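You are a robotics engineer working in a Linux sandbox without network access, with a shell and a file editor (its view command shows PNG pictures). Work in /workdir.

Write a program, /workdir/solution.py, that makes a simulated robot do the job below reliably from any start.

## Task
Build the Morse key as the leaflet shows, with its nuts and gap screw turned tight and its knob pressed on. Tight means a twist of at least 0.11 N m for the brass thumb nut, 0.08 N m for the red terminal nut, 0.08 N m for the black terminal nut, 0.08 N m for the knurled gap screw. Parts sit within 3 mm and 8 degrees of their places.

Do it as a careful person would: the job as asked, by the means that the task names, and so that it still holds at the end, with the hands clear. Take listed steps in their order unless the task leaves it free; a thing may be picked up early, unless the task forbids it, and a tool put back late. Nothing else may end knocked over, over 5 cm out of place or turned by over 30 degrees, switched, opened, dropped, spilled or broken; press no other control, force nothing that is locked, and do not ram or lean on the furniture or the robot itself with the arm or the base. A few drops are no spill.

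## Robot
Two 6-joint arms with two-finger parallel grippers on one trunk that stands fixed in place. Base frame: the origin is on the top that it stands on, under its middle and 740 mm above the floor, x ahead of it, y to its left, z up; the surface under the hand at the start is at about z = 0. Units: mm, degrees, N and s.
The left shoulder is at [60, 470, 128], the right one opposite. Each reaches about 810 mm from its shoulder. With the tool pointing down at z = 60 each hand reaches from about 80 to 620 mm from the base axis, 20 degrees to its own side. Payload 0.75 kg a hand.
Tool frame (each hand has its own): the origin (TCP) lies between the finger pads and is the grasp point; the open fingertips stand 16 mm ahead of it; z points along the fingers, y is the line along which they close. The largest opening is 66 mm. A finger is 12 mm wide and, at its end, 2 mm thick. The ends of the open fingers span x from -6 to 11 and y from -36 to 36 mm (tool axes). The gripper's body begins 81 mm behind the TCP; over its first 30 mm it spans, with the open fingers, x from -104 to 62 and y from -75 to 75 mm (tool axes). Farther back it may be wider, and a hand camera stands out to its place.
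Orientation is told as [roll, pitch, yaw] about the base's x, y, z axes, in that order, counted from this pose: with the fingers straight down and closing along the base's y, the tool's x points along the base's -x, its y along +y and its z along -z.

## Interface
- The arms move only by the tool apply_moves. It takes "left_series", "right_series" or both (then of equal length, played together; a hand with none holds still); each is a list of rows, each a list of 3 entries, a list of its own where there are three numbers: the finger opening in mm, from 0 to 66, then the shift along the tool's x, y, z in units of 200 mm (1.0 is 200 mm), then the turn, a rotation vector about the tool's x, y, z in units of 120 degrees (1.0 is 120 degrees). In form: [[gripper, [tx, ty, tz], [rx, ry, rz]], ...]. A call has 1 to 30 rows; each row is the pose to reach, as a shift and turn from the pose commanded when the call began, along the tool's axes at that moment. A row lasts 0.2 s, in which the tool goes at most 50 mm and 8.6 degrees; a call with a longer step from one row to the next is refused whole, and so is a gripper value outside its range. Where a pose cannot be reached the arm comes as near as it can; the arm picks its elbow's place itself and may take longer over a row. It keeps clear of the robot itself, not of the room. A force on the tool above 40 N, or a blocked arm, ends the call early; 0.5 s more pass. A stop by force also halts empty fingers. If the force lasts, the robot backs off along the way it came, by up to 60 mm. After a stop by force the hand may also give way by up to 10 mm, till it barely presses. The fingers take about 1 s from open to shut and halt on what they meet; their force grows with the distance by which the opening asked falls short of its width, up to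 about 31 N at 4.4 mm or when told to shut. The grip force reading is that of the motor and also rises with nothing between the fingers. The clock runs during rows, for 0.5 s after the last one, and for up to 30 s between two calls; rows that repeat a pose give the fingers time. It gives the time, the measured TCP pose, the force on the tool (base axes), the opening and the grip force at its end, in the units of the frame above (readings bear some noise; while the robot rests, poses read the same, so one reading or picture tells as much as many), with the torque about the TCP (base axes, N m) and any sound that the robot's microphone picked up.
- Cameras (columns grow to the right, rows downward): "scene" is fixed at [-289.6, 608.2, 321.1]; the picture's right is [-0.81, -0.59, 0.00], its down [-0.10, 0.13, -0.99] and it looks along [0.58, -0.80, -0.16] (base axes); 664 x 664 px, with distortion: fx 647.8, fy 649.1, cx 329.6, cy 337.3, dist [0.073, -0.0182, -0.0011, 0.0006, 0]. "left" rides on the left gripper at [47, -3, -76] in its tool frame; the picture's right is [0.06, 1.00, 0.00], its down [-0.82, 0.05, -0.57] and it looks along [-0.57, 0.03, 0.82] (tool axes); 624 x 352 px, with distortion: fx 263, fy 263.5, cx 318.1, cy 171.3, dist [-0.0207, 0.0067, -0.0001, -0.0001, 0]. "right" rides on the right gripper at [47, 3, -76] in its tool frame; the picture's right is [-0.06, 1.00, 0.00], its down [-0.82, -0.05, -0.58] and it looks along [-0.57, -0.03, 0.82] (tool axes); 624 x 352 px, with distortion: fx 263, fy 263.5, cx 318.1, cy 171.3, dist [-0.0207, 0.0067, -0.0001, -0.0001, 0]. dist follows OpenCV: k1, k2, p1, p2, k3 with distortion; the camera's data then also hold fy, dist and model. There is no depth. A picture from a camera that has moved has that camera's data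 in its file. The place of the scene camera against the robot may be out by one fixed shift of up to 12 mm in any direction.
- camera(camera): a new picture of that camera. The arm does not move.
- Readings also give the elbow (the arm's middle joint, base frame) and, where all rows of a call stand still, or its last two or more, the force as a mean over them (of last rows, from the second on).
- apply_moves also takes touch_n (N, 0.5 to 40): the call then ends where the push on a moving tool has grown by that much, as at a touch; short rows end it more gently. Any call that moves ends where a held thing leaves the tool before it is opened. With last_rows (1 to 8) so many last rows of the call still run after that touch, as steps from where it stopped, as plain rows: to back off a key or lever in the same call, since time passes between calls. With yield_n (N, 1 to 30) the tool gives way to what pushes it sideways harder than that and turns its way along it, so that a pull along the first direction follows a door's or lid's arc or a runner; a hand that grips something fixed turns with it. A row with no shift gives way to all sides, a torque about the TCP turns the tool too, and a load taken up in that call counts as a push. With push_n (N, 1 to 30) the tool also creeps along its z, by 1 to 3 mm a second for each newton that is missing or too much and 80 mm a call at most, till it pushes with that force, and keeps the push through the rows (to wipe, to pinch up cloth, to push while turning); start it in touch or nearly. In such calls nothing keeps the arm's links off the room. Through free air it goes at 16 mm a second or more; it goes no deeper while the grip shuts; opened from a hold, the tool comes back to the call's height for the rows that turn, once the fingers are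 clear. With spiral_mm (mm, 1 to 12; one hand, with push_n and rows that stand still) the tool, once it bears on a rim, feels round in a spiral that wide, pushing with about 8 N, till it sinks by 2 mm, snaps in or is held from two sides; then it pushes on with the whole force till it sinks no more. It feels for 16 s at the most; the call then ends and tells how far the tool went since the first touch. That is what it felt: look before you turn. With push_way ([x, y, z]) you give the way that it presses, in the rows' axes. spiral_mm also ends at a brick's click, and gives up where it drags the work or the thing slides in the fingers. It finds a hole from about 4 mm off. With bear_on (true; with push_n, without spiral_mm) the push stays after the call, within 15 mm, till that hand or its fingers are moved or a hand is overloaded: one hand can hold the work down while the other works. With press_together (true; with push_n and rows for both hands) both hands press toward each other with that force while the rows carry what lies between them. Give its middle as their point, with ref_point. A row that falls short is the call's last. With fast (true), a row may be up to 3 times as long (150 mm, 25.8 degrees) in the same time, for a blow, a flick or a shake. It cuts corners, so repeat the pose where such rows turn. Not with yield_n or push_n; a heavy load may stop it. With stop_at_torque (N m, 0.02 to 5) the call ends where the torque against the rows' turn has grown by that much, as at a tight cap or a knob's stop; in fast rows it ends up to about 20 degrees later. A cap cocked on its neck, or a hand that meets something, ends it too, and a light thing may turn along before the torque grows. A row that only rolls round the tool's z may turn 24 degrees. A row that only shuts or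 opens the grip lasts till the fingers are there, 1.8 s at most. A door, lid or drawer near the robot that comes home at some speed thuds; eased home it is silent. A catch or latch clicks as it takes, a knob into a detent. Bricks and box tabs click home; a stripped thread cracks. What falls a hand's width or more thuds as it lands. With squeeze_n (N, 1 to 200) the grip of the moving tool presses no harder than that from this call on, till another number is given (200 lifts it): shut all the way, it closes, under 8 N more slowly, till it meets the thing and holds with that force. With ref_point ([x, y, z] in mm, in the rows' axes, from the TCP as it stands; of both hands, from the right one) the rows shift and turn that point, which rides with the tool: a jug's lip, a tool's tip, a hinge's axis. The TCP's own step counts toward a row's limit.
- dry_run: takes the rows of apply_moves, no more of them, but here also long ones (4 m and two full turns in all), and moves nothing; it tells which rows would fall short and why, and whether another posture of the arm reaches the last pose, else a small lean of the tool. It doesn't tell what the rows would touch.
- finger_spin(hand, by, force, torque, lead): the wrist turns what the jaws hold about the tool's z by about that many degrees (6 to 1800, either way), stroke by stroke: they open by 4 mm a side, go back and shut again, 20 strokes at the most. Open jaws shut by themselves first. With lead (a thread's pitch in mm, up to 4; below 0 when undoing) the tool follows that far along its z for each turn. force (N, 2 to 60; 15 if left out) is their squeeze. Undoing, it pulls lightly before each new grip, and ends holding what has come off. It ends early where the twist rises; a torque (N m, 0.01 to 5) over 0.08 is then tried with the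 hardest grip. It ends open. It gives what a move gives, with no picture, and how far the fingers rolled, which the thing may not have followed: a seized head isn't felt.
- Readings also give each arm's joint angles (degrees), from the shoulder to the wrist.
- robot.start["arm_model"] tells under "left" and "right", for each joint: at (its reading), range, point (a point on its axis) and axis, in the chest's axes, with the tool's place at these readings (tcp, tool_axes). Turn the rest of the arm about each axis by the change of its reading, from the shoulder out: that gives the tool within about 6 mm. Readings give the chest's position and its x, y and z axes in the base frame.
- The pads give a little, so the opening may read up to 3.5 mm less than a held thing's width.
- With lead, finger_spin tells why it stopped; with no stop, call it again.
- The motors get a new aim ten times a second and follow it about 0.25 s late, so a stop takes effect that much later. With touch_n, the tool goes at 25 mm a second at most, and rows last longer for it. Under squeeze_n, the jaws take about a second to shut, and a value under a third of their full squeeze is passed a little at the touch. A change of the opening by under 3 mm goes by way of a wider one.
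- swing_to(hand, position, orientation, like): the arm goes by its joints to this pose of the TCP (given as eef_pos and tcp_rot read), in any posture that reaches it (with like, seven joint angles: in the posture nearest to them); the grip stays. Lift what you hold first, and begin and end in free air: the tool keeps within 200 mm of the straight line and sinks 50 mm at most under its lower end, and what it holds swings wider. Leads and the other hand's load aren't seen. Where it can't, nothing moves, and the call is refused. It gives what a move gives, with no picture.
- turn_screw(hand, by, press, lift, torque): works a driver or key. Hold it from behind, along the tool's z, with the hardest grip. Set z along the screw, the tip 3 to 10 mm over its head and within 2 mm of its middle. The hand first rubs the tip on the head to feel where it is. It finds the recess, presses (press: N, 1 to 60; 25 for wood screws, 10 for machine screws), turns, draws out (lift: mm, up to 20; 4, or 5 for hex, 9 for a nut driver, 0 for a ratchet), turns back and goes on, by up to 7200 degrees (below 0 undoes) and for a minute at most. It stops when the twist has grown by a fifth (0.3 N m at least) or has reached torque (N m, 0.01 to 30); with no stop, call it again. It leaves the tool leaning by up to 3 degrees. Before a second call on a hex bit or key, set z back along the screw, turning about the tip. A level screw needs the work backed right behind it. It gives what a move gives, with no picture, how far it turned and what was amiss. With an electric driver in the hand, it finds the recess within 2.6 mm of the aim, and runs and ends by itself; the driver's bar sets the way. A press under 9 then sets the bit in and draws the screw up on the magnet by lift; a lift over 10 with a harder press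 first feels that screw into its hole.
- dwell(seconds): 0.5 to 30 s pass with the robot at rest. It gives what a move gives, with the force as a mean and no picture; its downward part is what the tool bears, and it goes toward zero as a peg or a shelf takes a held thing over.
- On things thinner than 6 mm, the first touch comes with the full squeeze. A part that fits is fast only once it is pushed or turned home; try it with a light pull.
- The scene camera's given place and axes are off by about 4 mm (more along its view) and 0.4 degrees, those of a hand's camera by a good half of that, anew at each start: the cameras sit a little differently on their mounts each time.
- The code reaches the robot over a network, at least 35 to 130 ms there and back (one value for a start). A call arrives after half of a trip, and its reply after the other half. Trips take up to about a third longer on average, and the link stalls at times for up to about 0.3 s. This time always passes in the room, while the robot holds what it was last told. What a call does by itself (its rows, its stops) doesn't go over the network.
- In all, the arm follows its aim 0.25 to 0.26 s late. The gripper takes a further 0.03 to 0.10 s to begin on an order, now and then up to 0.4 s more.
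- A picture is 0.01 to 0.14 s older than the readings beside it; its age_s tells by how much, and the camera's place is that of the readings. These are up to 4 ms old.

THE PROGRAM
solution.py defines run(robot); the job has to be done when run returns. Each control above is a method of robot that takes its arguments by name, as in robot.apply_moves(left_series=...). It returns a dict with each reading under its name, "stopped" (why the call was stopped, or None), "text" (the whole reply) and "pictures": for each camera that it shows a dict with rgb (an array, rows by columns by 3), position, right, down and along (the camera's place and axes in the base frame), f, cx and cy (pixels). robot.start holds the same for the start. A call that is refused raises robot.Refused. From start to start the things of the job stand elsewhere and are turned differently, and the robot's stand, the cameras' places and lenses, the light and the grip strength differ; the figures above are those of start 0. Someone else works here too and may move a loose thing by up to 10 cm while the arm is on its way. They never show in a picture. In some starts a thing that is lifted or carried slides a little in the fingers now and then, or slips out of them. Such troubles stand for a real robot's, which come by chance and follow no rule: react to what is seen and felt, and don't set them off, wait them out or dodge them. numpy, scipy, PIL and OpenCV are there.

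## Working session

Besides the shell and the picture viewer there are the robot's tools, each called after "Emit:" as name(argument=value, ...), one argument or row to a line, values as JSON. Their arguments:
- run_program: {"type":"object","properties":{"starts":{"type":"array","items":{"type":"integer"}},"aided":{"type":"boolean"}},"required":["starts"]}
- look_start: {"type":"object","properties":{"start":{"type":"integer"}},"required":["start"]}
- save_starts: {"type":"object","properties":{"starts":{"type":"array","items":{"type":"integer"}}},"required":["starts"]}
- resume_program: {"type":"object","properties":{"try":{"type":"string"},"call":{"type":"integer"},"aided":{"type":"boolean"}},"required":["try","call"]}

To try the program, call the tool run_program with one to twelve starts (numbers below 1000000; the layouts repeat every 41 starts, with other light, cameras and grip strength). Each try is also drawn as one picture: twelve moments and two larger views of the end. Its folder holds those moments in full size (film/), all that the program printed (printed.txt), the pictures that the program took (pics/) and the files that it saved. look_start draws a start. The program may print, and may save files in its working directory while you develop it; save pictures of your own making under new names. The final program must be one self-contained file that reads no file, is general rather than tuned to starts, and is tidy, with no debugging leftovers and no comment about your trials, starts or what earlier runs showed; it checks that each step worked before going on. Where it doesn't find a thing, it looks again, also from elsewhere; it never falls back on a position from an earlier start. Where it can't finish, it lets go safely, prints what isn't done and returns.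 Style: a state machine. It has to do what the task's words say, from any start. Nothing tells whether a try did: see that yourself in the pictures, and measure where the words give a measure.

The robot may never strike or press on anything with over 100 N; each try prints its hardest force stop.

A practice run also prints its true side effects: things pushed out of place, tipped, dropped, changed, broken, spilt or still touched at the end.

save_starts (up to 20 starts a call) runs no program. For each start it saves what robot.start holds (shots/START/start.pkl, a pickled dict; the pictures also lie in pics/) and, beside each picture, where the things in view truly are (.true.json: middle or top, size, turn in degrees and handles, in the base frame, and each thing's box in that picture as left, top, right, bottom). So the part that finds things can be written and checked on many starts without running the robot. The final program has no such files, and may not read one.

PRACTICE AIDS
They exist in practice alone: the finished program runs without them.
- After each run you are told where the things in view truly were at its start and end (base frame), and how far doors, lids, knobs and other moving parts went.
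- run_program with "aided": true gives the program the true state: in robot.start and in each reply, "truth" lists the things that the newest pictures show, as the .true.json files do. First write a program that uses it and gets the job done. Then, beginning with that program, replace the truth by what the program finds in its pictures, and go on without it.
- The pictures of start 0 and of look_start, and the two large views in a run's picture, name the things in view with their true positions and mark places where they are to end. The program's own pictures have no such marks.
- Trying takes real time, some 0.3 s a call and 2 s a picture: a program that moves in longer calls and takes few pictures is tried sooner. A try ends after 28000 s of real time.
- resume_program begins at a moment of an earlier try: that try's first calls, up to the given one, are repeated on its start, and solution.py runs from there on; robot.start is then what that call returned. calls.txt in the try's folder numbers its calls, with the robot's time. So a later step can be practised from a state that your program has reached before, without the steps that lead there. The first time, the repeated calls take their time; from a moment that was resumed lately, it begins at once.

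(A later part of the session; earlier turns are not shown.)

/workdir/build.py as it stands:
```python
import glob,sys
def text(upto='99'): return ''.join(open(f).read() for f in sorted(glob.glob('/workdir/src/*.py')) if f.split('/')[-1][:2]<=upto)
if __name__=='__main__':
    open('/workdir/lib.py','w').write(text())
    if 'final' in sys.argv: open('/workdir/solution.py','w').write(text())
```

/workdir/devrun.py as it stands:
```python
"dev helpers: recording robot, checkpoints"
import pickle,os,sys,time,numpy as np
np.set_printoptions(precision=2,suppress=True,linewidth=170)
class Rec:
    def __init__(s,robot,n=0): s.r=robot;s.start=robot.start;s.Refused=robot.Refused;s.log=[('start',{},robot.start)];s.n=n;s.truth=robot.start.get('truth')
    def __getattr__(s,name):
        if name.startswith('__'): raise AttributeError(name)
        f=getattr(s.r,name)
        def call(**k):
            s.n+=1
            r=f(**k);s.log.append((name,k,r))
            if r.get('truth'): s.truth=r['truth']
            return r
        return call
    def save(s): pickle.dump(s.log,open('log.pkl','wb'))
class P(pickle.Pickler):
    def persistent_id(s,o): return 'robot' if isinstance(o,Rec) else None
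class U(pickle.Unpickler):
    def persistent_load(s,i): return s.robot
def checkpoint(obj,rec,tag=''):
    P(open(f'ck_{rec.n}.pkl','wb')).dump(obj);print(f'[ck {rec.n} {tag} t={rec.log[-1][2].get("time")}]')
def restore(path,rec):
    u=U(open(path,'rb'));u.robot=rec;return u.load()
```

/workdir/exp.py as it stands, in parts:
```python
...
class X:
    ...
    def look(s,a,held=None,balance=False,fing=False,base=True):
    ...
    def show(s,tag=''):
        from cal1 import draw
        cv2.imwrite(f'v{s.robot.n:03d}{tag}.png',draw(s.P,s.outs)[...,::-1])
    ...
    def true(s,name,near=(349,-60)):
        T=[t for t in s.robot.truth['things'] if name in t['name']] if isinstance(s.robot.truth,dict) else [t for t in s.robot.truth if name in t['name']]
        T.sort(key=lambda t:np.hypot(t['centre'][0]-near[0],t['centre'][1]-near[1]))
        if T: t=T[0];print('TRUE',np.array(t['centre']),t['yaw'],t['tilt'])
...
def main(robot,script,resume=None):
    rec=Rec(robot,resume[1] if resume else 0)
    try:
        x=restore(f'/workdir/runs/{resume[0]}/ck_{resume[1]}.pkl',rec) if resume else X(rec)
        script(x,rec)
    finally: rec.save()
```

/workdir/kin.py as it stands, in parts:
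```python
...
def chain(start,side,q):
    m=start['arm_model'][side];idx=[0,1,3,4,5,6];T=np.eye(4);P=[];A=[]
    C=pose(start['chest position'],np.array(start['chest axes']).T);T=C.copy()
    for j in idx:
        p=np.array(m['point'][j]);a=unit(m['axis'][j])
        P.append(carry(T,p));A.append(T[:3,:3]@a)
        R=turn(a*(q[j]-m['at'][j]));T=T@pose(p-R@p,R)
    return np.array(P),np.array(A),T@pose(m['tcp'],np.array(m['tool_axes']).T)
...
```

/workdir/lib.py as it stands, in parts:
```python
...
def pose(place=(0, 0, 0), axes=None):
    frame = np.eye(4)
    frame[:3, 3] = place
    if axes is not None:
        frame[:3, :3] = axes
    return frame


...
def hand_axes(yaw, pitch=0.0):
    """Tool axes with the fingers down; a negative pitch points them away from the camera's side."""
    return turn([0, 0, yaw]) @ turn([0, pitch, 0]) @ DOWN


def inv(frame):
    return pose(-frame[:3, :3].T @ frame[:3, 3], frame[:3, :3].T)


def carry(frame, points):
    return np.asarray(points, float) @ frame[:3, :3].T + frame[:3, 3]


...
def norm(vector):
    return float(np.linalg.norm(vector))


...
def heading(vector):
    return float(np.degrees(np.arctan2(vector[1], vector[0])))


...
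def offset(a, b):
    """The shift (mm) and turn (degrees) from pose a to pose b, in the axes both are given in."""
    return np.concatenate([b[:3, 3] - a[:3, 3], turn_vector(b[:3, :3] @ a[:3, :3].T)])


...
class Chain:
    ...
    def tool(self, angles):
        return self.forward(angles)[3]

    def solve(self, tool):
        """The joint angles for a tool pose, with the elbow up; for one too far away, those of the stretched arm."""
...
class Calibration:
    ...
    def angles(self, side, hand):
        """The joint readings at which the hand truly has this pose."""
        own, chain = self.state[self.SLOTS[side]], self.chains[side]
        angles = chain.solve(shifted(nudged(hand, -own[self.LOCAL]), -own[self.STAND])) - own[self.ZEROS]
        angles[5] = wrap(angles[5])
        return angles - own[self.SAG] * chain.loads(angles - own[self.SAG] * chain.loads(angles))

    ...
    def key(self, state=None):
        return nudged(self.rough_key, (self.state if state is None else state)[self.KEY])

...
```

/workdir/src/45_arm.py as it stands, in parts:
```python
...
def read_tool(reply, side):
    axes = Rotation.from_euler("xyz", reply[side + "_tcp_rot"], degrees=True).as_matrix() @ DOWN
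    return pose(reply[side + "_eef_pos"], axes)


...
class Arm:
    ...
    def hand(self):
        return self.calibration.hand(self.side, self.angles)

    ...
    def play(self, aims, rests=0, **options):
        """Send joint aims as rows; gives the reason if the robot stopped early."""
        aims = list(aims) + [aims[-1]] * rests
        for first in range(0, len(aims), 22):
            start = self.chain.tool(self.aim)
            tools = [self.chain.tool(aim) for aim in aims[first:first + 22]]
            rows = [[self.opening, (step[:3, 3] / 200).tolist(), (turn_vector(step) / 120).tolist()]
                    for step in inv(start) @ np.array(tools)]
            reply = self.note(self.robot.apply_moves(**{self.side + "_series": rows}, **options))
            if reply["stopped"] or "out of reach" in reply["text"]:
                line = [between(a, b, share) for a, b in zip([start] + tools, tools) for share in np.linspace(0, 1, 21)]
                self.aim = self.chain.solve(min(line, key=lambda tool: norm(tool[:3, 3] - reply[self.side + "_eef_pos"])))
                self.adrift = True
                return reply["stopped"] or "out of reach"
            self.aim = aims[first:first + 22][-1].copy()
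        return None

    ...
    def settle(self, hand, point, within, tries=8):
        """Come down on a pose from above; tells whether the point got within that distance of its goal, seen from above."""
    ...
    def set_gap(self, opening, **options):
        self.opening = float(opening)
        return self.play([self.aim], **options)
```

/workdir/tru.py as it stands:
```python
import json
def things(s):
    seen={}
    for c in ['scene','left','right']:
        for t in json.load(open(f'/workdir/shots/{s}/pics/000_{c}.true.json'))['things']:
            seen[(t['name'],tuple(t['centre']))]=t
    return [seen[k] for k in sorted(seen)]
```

Emit:
resume_program(
  try="017_start15",
  call=195,
  aided=true,
)

```text
start 15: the program ran to its end; ended at 334 s after 74 calls; force stops 0; side effects: none; picture: runs/018_start15/film.png
truly, at the start (base frame, mm): contact stud middle [268.0, -8.0, 16.0], turned -15.0 degrees; coil spring middle [194.0, -31.0, 7.0], turned -8.0 degrees; key lever middle [484.0, -64.0, 32.0], turned -90.0 degrees; bearing bridge middle [419.0, 126.0, 22.0], turned -90.0 degrees; finger disc middle [444.0, -239.0, 21.0], turned -90.0 degrees; brass thumb nut middle [284.0, 246.0, 7.0], turned 172.0 degrees; brass thumb nut middle [428.0, -84.0, 16.0], turned 88.0 degrees; knurled gap screw middle [170.0, -84.0, 16.0], turned 67.0 degrees; key knob middle [255.0, -110.0, 23.0], turned 163.0 degrees; red terminal nut middle [198.0, -302.0, 9.0], turned -144.0 degrees; black terminal nut middle [513.0, -268.0, 18.0], turned -137.0 degrees; key base middle [349.0, -60.0, 43.0], turned -90.0 degrees; green work board middle [374.0, -64.0, 14.0], turned -90.0 degrees; green t-shirt middle [328.0, -518.0, 42.0];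 morse key leaflet middle [661.0, -128.0, 133.0], turned -90.0 degrees; orange t-shirt middle [278.0, 398.0, 51.0]
truly, at the end (base frame, mm): contact stud middle [402.0, -73.0, 38.0], turned -1.0 degrees; key lever middle [390.0, -27.0, 58.0], turned -77.0 degrees; bearing bridge middle [386.0, -3.0, 60.0], turned 14.0 degrees; finger disc middle [445.0, -238.0, 21.0], turned -90.0 degrees; brass thumb nut middle [284.0, 246.0, 7.0], turned 172.0 degrees; brass thumb nut middle [358.0, -10.0, 70.0], turned 105.0 degrees; knurled gap screw middle [170.0, -84.0, 16.0], turned 67.0 degrees; key knob middle [256.0, -108.0, 23.0], turned 163.0 degrees; red terminal nut middle [198.0, -302.0, 9.0], turned -144.0 degrees; black terminal nut middle [514.0, -266.0, 18.0], turned -137.0 degrees; key base middle [389.0, -18.0, 43.0], turned -76.0 degrees; green work board middle [375.0, -62.0, 14.0], turned -90.0 degrees; orange t-shirt middle [278.0, 398.0, 51.0]; morse key leaflet middle [661.0, -128.0, 133.0], turned -90.0 degrees; folded blue t-shirt middle [583.0, 387.0, 29.0], turned -89.0 degrees; folded blue t-shirt middle [588.0, 393.0, 10.0], turned -91.0 degrees
sq 8 [-16.09 -27.51  63.39]
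roll 100  -49.8 lag -0.84 Tz 0.06 7.1  TRUE [321. -44.  71.] 89.0 0
roll 100  50.5 lag -0.57 Tz 0.0 6.7  TRUE [321. -44.  71.] -10.0 0
roll 100  150.5 lag -0.52 Tz 0.0 6.9  TRUE [321. -44.  71.] -110.0 0
[ck 208  t=253.2]
sq 8 [-15.7  -28.53  61.17]
roll 100  -48.9 lag -0.64 Tz -0.02 7.2  TRUE [321. -44.  71.] 151.0 0
roll 100  51.2 lag -0.51 Tz 0.1 8.6  TRUE [321. -44.  70.] 94.0 0
roll 100 stopped in row 5 (right hand): the held thing left 151.3 lag 99.58 Tz -0.05 0.2  TRUE [316. -48.  70.] 97.0 0
[ck 220  t=268.3]
sq 8 [ 31.14 -30.63  49.17]
roll 100  -48.1 lag 103.64 Tz 0.01 13.3  TRUE [324. -40.  70.] 90.0 0
roll 100  51.6 lag 103.31 Tz 0.02 13.4  TRUE [324. -40.  70.] 90.0 0
roll 100  151.7 lag 103.48 Tz -0.03 13.2  TRUE [324. -40.  70.] 90.0 0
[ck 232  t=284.8]
sq 14 [-62.49  57.24  58.05]
roll 100 stopped in row 5 (right hand): the held thing left -55.2 lag -177.23 Tz 0.0 19.9  TRUE [350.  -8.  70.] 101.0 0
roll 100  44.1 lag -177.98 Tz -0.03 19.9  TRUE [350.  -8.  70.] 101.0 0
roll 100  144.1 lag -177.94 Tz 0.06 20.1  TRUE [351.  -8.  71.] 101.0 1
[ck 244  t=305.4]
sq 22 [-75.27  82.77  42.69]
roll 100  -55.7 lag -177.72 Tz -0.02 6.7  TRUE [358.  -9.  70.] 106.0 0
roll 100  44.8 lag -177.29 Tz -0.03 5.7  TRUE [358.  -9.  70.] 106.0 0
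roll 100  144.9 lag -177.14 Tz -0.03 6.8  TRUE [358.  -9.  70.] 106.0 0
[ck 256  t=320.5]
sq 200 [-76.62  82.5   62.02]
roll 100  -55.0 lag -177.09 Tz 0.02 20.9  TRUE [358. -10.  70.] 106.0 0
roll 100  45.2 lag -176.89 Tz -0.04 20.5  TRUE [358. -10.  70.] 106.0 0
roll 100  144.7 lag -177.39 Tz 0.01 20.5  TRUE [358. -10.  70.] 106.0 0
[ck 268  t=333.9]
 base 0.0 457 [-0.09 -0.03  0.    0.   -0.    0.  ]
```

```bash
cd /workdir
python3 - <<'E'
s=open('src/45_arm.py').read()
s=s.replace('''                self.aim = self.chain.solve(min(line, key=lambda tool: norm(tool[:3, 3] - reply[self.side + "_eef_pos"])))
''','''                got = read_tool(reply, self.side)
                self.aim = self.chain.solve(min(line, key=lambda tool: norm(offset(tool, got))))
''')
open('src/45_arm.py','w').write(s)
E
python3 build.py
cat > solution.py <<'E'
import sys;sys.path.insert(0,'/workdir')
from exp import *
def script(x,rec):
    a=x.A['right'];tips=lambda:(inv(x.C.key())@a.hand@pose((0,0,15.6)))[:3,3]
    def centre():
        G=pose(carry(x.C.key(),[-16,-28,57+15.6]),hand_axes(heading(-a.hand[:3,0])));a.settle(G,np.array([0,0,10.]),.6,5)
    def rep(st):
        print((st or '')[:150],a.angles[5].round(1),'lag',(a.angles-a.aim)[5].round(2),'Tz',a.reply['right_wrist_torque'][2],a.reply['right_grasp_force'],a.gap,tips(),[l for l in a.reply['text'].split('\n') if not l.startswith(('left','right','chest','time','stopped'))] or '',end=' ');x.look(a,base=False);x.true('thumb')
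    def roll(by,per,**k):
        n=int(abs(by)/per)+1;return a.play([a.aim+[0,0,0,0,0,by*(i+1)/n] for i in range(n)],**k)
    centre();rep(a.set_gap(0,squeeze_n=10,rests=2));rep(roll(290,23,stop_at_torque=.07))
    a.set_gap(27);roll(-100,23);checkpoint(x,rec)
    for tq in (.12,.16,.22,.3,.45):
        centre();a.set_gap(0,squeeze_n=200,rests=2);rep(roll(30,2,stop_at_torque=tq));a.set_gap(27)
    x.look(a);x.show()
def run(robot): main(robot,script,('018_start15',208))
E
```

```text
(no output)
```

Emit:
resume_program(
  try="018_start15",
  call=208,
  aided=true,
)

```text
start 15: the program ran to its end; ended at 316 s after 54 calls; force stops 0; side effects: key bridge is still touched; picture: runs/019_start15/film.png
truly, at the start (base frame, mm): contact stud middle [268.0, -8.0, 16.0], turned -15.0 degrees; coil spring middle [194.0, -31.0, 7.0], turned -8.0 degrees; key lever middle [484.0, -64.0, 32.0], turned -90.0 degrees; bearing bridge middle [419.0, 126.0, 22.0], turned -90.0 degrees; finger disc middle [444.0, -239.0, 21.0], turned -90.0 degrees; brass thumb nut middle [284.0, 246.0, 7.0], turned 172.0 degrees; brass thumb nut middle [428.0, -84.0, 16.0], turned 88.0 degrees; knurled gap screw middle [170.0, -84.0, 16.0], turned 67.0 degrees; key knob middle [255.0, -110.0, 23.0], turned 163.0 degrees; red terminal nut middle [198.0, -302.0, 9.0], turned -144.0 degrees; black terminal nut middle [513.0, -268.0, 18.0], turned -137.0 degrees; key base middle [349.0, -60.0, 43.0], turned -90.0 degrees; green work board middle [374.0, -64.0, 14.0], turned -90.0 degrees; green t-shirt middle [328.0, -518.0, 42.0]; morse key leaflet middle [661.0, -128.0, 133.0], turned -90.0 degrees; orange t-shirt middle [278.0, 398.0, 51.0]
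truly, at the end (base frame, mm): contact stud middle [352.0, -116.0, 38.0], turned -15.0 degrees; coil spring middle [352.0, -85.0, 38.0], turned -8.0 degrees; key lever middle [352.0, -69.0, 58.0], turned -90.0 degrees; bearing bridge middle [352.0, -45.0, 60.0], turned 1.0 degrees; finger disc middle [445.0, -240.0, 21.0], turned -90.0 degrees; brass thumb nut middle [284.0, 246.0, 7.0], turned 172.0 degrees; brass thumb nut middle [324.0, -44.0, 71.0], turned 113.0 degrees; knurled gap screw middle [170.0, -84.0, 16.0], turned 67.0 degrees; key knob middle [256.0, -111.0, 23.0], turned 163.0 degrees; red terminal nut middle [198.0, -302.0, 9.0], turned -144.0 degrees; black terminal nut middle [514.0, -269.0, 18.0], turned -137.0 degrees; key base middle [352.0, -60.0, 43.0], turned -90.0 degrees; green work board middle [375.0, -65.0, 14.0], turned -90.0 degrees; orange t-shirt middle [278.0, 398.0, 51.0]; folded blue t-shirt middle [583.0, 387.0, 29.0], turned -89.0 degrees; morse key leaflet middle [661.0, -128.0, 133.0], turned -90.0 degrees
 -148.2 lag 0.05 Tz 0.01 8.0 18.5 [-15.91 -28.54  57.83]  TRUE [321. -44.  71.] -110.0 0
 141.0 lag -0.7 Tz 0.05 8.1 2.1 [-25.26 -35.48  59.21]  TRUE [316. -48.  70.] 96.0 0
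[ck 216  t=264.6]
stopped in row 9 (right hand): the held thing left the tool; the commanded pose is now the measured one 56.8 lag 1.76 Tz -0.06 19.1 0.0 [-16.4  -38.97  55.54]  TRUE [326. -40.  70.] 111.0 0
stopped in row 8 (right hand): the held thing left the tool; the commanded pose is now the measured one 69.9 lag 3.42 Tz 0.01 18.2 0.0 [-20.65 -39.08  54.8 ]  TRUE [326. -40.  71.] 136.0 0
stopped in row 4 (right hand): the held thing left the tool; the commanded pose is now the measured one 74.6 lag 5.38 Tz -0.02 20.2 0.2 [-21.57 -39.35  53.87]  TRUE [326. -40.  71.] -179.0 0
stopped in row 11 (right hand): the held thing left the tool; the commanded pose is now the measured one 88.7 lag 8.1 Tz 0.01 20.0 0.0 [-22.59 -40.61  51.65]  TRUE [324. -43.  71.] -143.0 0
 117.2 lag 7.57 Tz 0.08 20.3 0.0 [-24.72 -40.02  53.49]  TRUE [324. -44.  71.] 162.0 0
 base 0.51 931 [2.26 1.66 1.53 0.25 0.04 0.18]
```

```bash
cd /workdir; python3 - <<'E'
s=open('src/45_arm.py').read()
s=s.replace('''                self.aim = self.chain.solve(min(line, key=lambda tool: norm(offset(tool, got))))
''','''                on_line = "row's line" in reply["text"]
                self.aim = self.chain.solve(min(line, key=lambda tool: norm(offset(tool, got))) if on_line else got)
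''')
open('src/45_arm.py','w').write(s)
E
python3 build.py
cat > solution.py <<'E'
import sys;sys.path.insert(0,'/workdir')
from exp import *
def script(x,rec):
    a=x.A['right'];tips=lambda:(inv(x.C.key())@a.hand@pose((0,0,15.6)))[:3,3]
    def centre():
        G=pose(carry(x.C.key(),[-16,-28,57.5+15.6]),hand_axes(heading(-a.hand[:3,0])));a.settle(G,np.array([0,0,10.]),.6,5)
    def rep(st):
        print((st or '')[11:170].replace('(right hand)',''),a.angles[5].round(1),'lag',(a.angles-a.aim)[5].round(2),'Tz',a.reply['right_wrist_torque'][2],a.reply['right_grasp_force'],a.gap,tips(),[l for l in a.reply['text'].split('\n') if not l.startswith(('left','right','chest','time','stopped'))] or '',end=' ');x.look(a,base=False);x.true('thumb')
    def roll(by,per,**k):
        n=int(abs(by)/per)+1;return a.play([a.aim+[0,0,0,0,0,by*(i+1)/n] for i in range(n)],**k)
    centre();a.set_gap(0,squeeze_n=200,rests=2);rep(roll(120,23))
    for per,tq in ((3,.08),(3,.15),(8,.08),(14,.08),(23,.08)):
        print(per,tq);rep(roll(per*21.5 if per<5 else 110,per,stop_at_torque=tq))
        if a.gap<15: break
        rep(roll(-45,12))
    a.set_gap(27);x.look(a);x.show()
def run(robot): main(robot,script,('018_start15',208))
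E
```

```text
(no output)
```

Emit:
resume_program(
  try="018_start15",
  call=208,
  aided=true,
)

```text
start 15: the program ran to its end; ended at 286 s after 28 calls; force stops 0; side effects: none; picture: runs/020_start15/film.png
truly, at the start (base frame, mm): contact stud middle [268.0, -8.0, 16.0], turned -15.0 degrees; coil spring middle [194.0, -31.0, 7.0], turned -8.0 degrees; key lever middle [484.0, -64.0, 32.0], turned -90.0 degrees; bearing bridge middle [419.0, 126.0, 22.0], turned -90.0 degrees; finger disc middle [444.0, -239.0, 21.0], turned -90.0 degrees; brass thumb nut middle [284.0, 246.0, 7.0], turned 172.0 degrees; brass thumb nut middle [428.0, -84.0, 16.0], turned 88.0 degrees; knurled gap screw middle [170.0, -84.0, 16.0], turned 67.0 degrees; key knob middle [255.0, -110.0, 23.0], turned 163.0 degrees; red terminal nut middle [198.0, -302.0, 9.0], turned -144.0 degrees; black terminal nut middle [513.0, -268.0, 18.0], turned -137.0 degrees; key base middle [349.0, -60.0, 43.0], turned -90.0 degrees; green work board middle [374.0, -64.0, 14.0], turned -90.0 degrees; green t-shirt middle [328.0, -518.0, 42.0]; morse key leaflet middle [661.0, -128.0, 133.0], turned -90.0 degrees; orange t-shirt middle [278.0, 398.0, 51.0]
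truly, at the end (base frame, mm): contact stud middle [349.0, -116.0, 38.0], turned -15.0 degrees; coil spring middle [349.0, -84.0, 38.0], turned -8.0 degrees; key lever middle [350.0, -69.0, 58.0], turned -89.0 degrees; bearing bridge middle [349.0, -44.0, 60.0], turned 0.0 degrees; finger disc middle [444.0, -239.0, 21.0], turned -90.0 degrees; brass thumb nut middle [284.0, 246.0, 7.0], turned 172.0 degrees; brass thumb nut middle [321.0, -44.0, 71.0], turned 127.0 degrees; knurled gap screw middle [170.0, -84.0, 16.0], turned 67.0 degrees; key knob middle [255.0, -110.0, 23.0], turned 163.0 degrees; red terminal nut middle [198.0, -302.0, 9.0], turned -144.0 degrees; key base middle [349.0, -60.0, 43.0], turned -90.0 degrees; green work board middle [374.0, -64.0, 14.0], turned -90.0 degrees; orange t-shirt middle [278.0, 398.0, 51.0]; folded blue t-shirt middle [583.0, 387.0, 29.0], turned -89.0 degrees; morse key leaflet middle [661.0, -128.0, 133.0], turned -90.0 degrees; folded blue t-shirt middle [588.0, 393.0, 10.0], turned -91.0 degrees
 -28.5 lag -0.37 Tz -0.01 25.4 17.9 [-16.25 -28.25  58.32]  TRUE [321. -44.  71.] 130.0 0
3 0.08
row 12 : the torque grew by the amount asked; the commanded pose is now the measured one 2.6 lag 0.0 Tz -0.04 26.3 17.9 [-16.15 -27.92  58.21]  TRUE [321. -44.  70.] 99.0 0
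 -42.6 lag -0.14 Tz 0.02 26.4 16.8 [-15.79 -28.01  58.43]  TRUE [321. -44.  71.] 127.0 0
3 0.15
row 16 : the torque grew by the amount asked; the commanded pose is now the measured one -0.9 lag 0.0 Tz -0.09 25.8 16.8 [-16.02 -27.99  58.31]  TRUE [321. -44.  70.] 86.0 0
 -45.8 lag 0.1 Tz -0.06 25.7 16.8 [-16.02 -28.1   58.31]  TRUE [321. -44.  71.] 129.0 0
8 0.08
row 6 : the torque grew by the amount asked; the commanded pose is now the measured one -8.6 lag 0.0 Tz -0.16 26.1 16.8 [-16.12 -28.06  58.3 ]  TRUE [321. -44.  70.] 93.0 0
 -54.3 lag -0.75 Tz -0.01 26.4 16.8 [-16.02 -28.08  58.31]  TRUE [321. -44.  71.] 138.0 0
14 0.08
row 5 : the torque grew by the amount asked; the commanded pose is now the measured one -5.1 lag 0.0 Tz -0.19 26.5 16.8 [-16.33 -27.96  58.3 ]  TRUE [321. -44.  70.] 89.0 0
 -50.8 lag -0.66 Tz -0.02 26.4 16.8 [-16.32 -28.14  58.29]  TRUE [321. -44.  71.] 134.0 0
23 0.08
row 3 : the torque grew by the amount asked; the commanded pose is now the measured one 0.5 lag 0.0 Tz -0.22 25.8 16.8 [-15.89 -28.25  58.31]  TRUE [321. -44.  70.] 81.0 0
 -46.1 lag -1.55 Tz -0.03 25.8 16.8 [-15.9  -27.96  58.41]  TRUE [321. -44.  71.] 127.0 0
 base 0.45 1119 [-0.31  0.13  0.27 -0.06 -0.09  0.03]
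```

```bash
cd /workdir; ls; ls src; wc -l src/*
```

```text
__pycache__
base1.pkl
base2.pkl
build.py
cal1.py
cal2.py
cal3.py
cal_parts.py
dev.py
devrun.py
exp.py
kin.pkl
kin.py
lib.py
o.sh
parts.pkl
pics
plot.py
runs
sh.py
shots
solution.py
src
start0
t.py
tru.py
viz.py
00_head.py
10_geom.py
20_shapes.py
25_models.py
28_palette.py
30_sight.py
35_fit.py
40_chain.py
45_arm.py
    9 src/00_head.py
   96 src/10_geom.py
   74 src/20_shapes.py
   48 src/25_models.py
   16 src/28_palette.py
  143 src/30_sight.py
   70 src/35_fit.py
  161 src/40_chain.py
  127 src/45_arm.py
  744 total
```

```bash
cd /workdir; cat src/00_head.py src/10_geom.py src/20_shapes.py src/25_models.py src/28_palette.py
```

```text
"""Build the Morse key of the leaflet with two soft arms and their hand cameras."""

from dataclasses import dataclass
from functools import cached_property

import cv2
import numpy as np
from scipy.spatial import ConvexHull
from scipy.spatial.transform import Rotation


# ------------------------------------------------------------------ geometry

DOWN = np.diag([-1.0, 1.0, -1.0])
UP = np.array([0.0, 0.0, 1.0])


def turn(vector):
    """The rotation matrix of a rotation vector in degrees."""
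    return cv2.Rodrigues(np.radians(np.array(vector, float)))[0]


def turn_vector(matrix):
    return Rotation.from_matrix(matrix[:3, :3]).as_rotvec(degrees=True)


def pose(place=(0, 0, 0), axes=None):
    frame = np.eye(4)
    frame[:3, 3] = place
    if axes is not None:
        frame[:3, :3] = axes
    return frame


def level_pose(place, yaw=0.0):
    return pose(place, turn([0, 0, yaw]))


def hand_axes(yaw, pitch=0.0):
    """Tool axes with the fingers down; a negative pitch points them away from the camera's side."""
    return turn([0, 0, yaw]) @ turn([0, pitch, 0]) @ DOWN


def inv(frame):
    return pose(-frame[:3, :3].T @ frame[:3, 3], frame[:3, :3].T)


def carry(frame, points):
    return np.asarray(points, float) @ frame[:3, :3].T + frame[:3, 3]


def unit(vector):
    vector = np.asarray(vector, float)
    return vector / np.maximum(np.linalg.norm(vector, axis=-1, keepdims=True), 1e-9)


def norm(vector):
    return float(np.linalg.norm(vector))


def wrap(angle, period=360.0):
    return (angle + period / 2) % period - period / 2


def heading(vector):
    return float(np.degrees(np.arctan2(vector[1], vector[0])))


def angle_between(a, b):
    return float(np.degrees(np.arccos(np.clip(unit(a) @ unit(b), -1, 1))))


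def swing(a, b):
    """The smallest rotation that takes direction a to direction b."""
    axis = np.cross(a, b)
    if norm(axis) < 1e-9:
        axis = np.cross(a, [0.6, 0.8, 0.0])
    return turn(unit(axis) * angle_between(a, b))


def offset(a, b):
    """The shift (mm) and turn (degrees) from pose a to pose b, in the axes both are given in."""
    return np.concatenate([b[:3, 3] - a[:3, 3], turn_vector(b[:3, :3] @ a[:3, :3].T)])


def nudged(frame, change):
    return pose(frame[:3, 3] + change[:3], turn(change[3:]) @ frame[:3, :3])


def shifted(frame, shift):
    return pose(frame[:3, 3] + shift, frame[:3, :3])


def between(a, b, share):
    return nudged(a, offset(a, b) * share)


def spread_of(sigmas, axes=np.eye(3)):
    """The covariance of a pose whose three shifts and three turns are uncertain along the given axes."""
    return turned_spread(np.diag(np.square(np.array(sigmas, float))), axes)


def turned_spread(spread, axes):
    both = np.kron(np.eye(2), axes[:3, :3])
    return both @ spread @ both.T


# ------------------------------------------------------------------ shapes

GREEN, TABLE, BLACK, BRASS, RED, STEEL, BLUE, WOOD, FINGER, HOLE = range(10)


class Solid:
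    """A convex piece: its face planes, and its edges with the two faces that meet at each."""

    def __init__(self, points, stuff, creases=True):
        self.points = np.asarray(points, float)
        self.stuff = stuff
        hull = ConvexHull(self.points)
        normals = hull.equations[:, :3]
        ends, sides = [], []
        for face, neighbours in enumerate(hull.neighbors):
            for corner, other in enumerate(neighbours):
                if other > face and normals[face] @ normals[other] < 0.9999:
                    ends.append(np.delete(hull.simplices[face], corner))
                    sides.append((normals[face], normals[other]))
        self.ends, self.sides = np.array(ends), np.array(sides)
        self.sharp = creases & (np.sum(self.sides[:, 0] * self.sides[:, 1], axis=1) < 0.3)
        self.planes = hull.equations[np.unique(hull.equations.round(4), axis=0, return_index=True)[1]]


class Shape:
    """Convex pieces that move as one."""

    def __init__(self, *solids):
        self.solids = solids
        firsts = np.cumsum([0] + [len(s.points) for s in solids])
        self.points = np.vstack([s.points for s in solids])
        self.ends = np.vstack([s.ends + first for s, first in zip(solids, firsts)])
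        self.sides = np.vstack([s.sides for s in solids])
        self.sharp = np.concatenate([s.sharp for s in solids])
        self.owner = np.concatenate([np.full(len(s.ends), i) for i, s in enumerate(solids)])
        self.planes = np.vstack([s.planes for s in solids])
        self.counts = np.array([len(s.planes) for s in solids])
        self.stuff = np.array([s.stuff for s in solids])
        self.middles = np.array([s.points.mean(axis=0) for s in solids])


def block(xs, ys, zs, stuff, corner=0.0, bevel=0.0, creases=True):
    """A box; its upright corners may be rounded and its level edges too."""
    angles = np.radians([0, 30, 60, 90] if corner else [0])
    levels = [(zs[0], 0), (zs[1], 0)]
    if bevel:
        arc = [(bevel * (1 - np.sin(a)), bevel * (1 - np.cos(a))) for a in np.radians([0, 45, 90])]
        levels = [(zs[0] + rise, inset) for rise, inset in arc] + [(zs[1] - rise, inset) for rise, inset in arc]
    points = [(x - sx * (corner - (corner - inset) * np.cos(a)), y - sy * (corner - (corner - inset) * np.sin(a)), z)
              for sx, x in zip((-1, 1), xs) for sy, y in zip((-1, 1), ys) for a in angles for z, inset in levels]
    return Solid(points, stuff, creases)


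def turned(profile, stuff, at=(0, 0), sides=24, axes=np.eye(3), creases=True):
    """A convex body of revolution from (radius, height) pairs."""
    angles = np.arange(sides) * 2 * np.pi / sides
    points = np.array([(r * np.cos(a), r * np.sin(a), z) for r, z in profile for a in angles])
    return Solid(points @ axes.T + [at[0], at[1], at[2] if len(at) > 2 else 0], stuff, creases)


def rod(radius, low, high, stuff, at=(0, 0), **more):
    return turned([(radius, low), (radius, high)], stuff, at, **more)


def post(radius, low, high, stuff, at):
    """A pin with a chamfered end."""
    return turned([(radius, low), (radius, high - 1.2), (radius - 1.2, high)], stuff, at, 12, creases=False)


def mark(radius, height, stuff=HOLE, at=(0, 0)):
    """A round patch in a level face, such as the mouth of a hole."""
    return rod(radius, height - 0.03, height + 0.03, stuff, at, sides=16, creases=False)


def finger_pair(gap):
    """Both fingers in the tool's frame: the two wedges that end in the tips, and all that they hide."""
    def level(xs, ys, z, side):
        return [(x, side * (y + gap / 2), z) for x in xs for y in ys]

    wedges, roots = [], []
    for side in (-1, 1):
        knee = level((-16.4, 17.9), (3.9, 15.0), -26, side)
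        wedges.append(Solid(level((-1.5, 8.3), (-0.2, 1.75), 15.6, side) + knee, FINGER, False))
        roots.append(Solid(knee + level((-20.8, 20.7), (4.5, 19), -38, side), FINGER, False))
        roots.append(Solid(level((-19.8, 19.7), (4.5, 18), -35, side) + level((-22.8, 25.2), (5, 21), -43, side)
                           + level((-26.8, 27.2), (6, 22), -62, side), FINGER, False))
    return Shape(*wedges), Shape(*roots)


def base_shape():
    """The key's base; x runs from the terminals to the contact ring, z up from the board."""
    solids = [block((-100, 100), (-46, 46), (2.9, 22), BLACK, 3.7, 3.5),
              rod(10.5, 22, 23.7, RED, (-84, -32), creases=False),
              rod(4.8, 22, 28.7, BRASS, (-52, 0), sides=16),
              post(3.0, 22, 30.7, BRASS, (24, 0)),
              turned([(9.75, 22), (9.75, 25.9), (8.75, 26.9)], BRASS, (56, 0), creases=False)]
    for side in (-1, 1):
        solids += [block((-28, -4), sorted((9 * side, 36.9 * side)), (22, 47.4), BRASS),
                   post(2.35, 47.4, 67, BRASS, (-16, 28 * side)),
                   rod(6.95, 23.7, 27.5, BRASS, (-84, 32 * side), sides=6, axes=turn([0, 0, 30])),
                   post(2.5, 27.5, 39.8, BRASS, (-84, 32 * side))]
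    return Shape(*solids)


BOARD_TOP = 9.0
BASE = base_shape()
SPRING = Shape(rod(6.25, 0, 13.6, BLUE, creases=False))
STUD = Shape(rod(6.5, 0, 11, STEEL), rod(2.5, 11, 13, STEEL, sides=12, creases=False))
LEVER = Shape(block((-73, 73), (-5.9, 5.9), (0, 9.7), BRASS, 3.5),
              block((-33, -19), (-8.2, 8.2), (0, 9.72), BRASS, creases=False),
              rod(2.5, -17.5, 17.5, STEEL, (-26, 0, 8), sides=12, axes=turn([90, 0, 0]), creases=False),
              post(3.0, 9.7, 26, STEEL, (61, 0)), mark(2.8, 9.7, at=(-62, 0)))
BRIDGE = Shape(block((-38, 38), (-12, 12), (0, 6.5), BRASS, 5), mark(2.9, 6.5, at=(28, 0)), mark(2.9, 6.5, at=(-28, 0)))
THUMB_NUT = Shape(rod(7.1, 0, 3.5, BRASS, creases=False), rod(9.4, 3.5, 13.5, BRASS), mark(3.2, 13.5))
GAP_SCREW = Shape(rod(2.5, 0, 18, STEEL, sides=12, creases=False), rod(4, 18, 21, STEEL, sides=12, creases=False),
                  rod(8.5, 21, 31.5, STEEL))
DISC = Shape(rod(22, 0, 3.8, BLACK, sides=36, creases=False))
KNOB = Shape(rod(8.8, 0, 15.3, BLACK, creases=False),
             turned([(13.5, 15.3), (14.5, 20.8), (14.5, 21.9), (12, 25.5), (3, 28)], BLACK, creases=False))
BLACK_NUT, RED_NUT = (Shape(turned([(8.95, 0), (8.95, 12.4), (7.4, 16.8)], stuff, creases=False)) for stuff in (BLACK, RED))


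PALETTE = [
    (GREEN, 1.0, (5.7, -0.085, 0.025), (0.35, 0.025, 0.02)),
    (TABLE, 1.0, (6.25, 0.02, 0.05), (0.25, 0.015, 0.025)),
    (BLACK, 0.7, (5.15, 0.0, 0.0), (0.4, 0.02, 0.02)),
    (BLACK, 0.3, (4.6, -0.04, 0.02), (0.35, 0.04, 0.03)),
    (BRASS, 0.6, (5.9, 0.1, 0.29), (0.35, 0.04, 0.06)),
    (BRASS, 0.4, (4.9, 0.07, 0.28), (0.45, 0.07, 0.08)),
    (RED, 1.0, (5.6, 0.42, 0.22), (0.4, 0.1, 0.08)),
    (STEEL, 1.0, (6.0, -0.01, 0.025), (0.3, 0.025, 0.02)),
    (BLUE, 1.0, (5.2, -0.13, -0.09), (0.5, 0.05, 0.07)),
    (WOOD, 1.0, (5.8, 0.11, 0.16), (0.4, 0.03, 0.04)),
    (FINGER, 1.0, (4.8, 0.0, 0.01), (0.4, 0.02, 0.02)),
    (HOLE, 1.0, (4.6, 0.02, 0.1), (0.6, 0.1, 0.15)),
]
```

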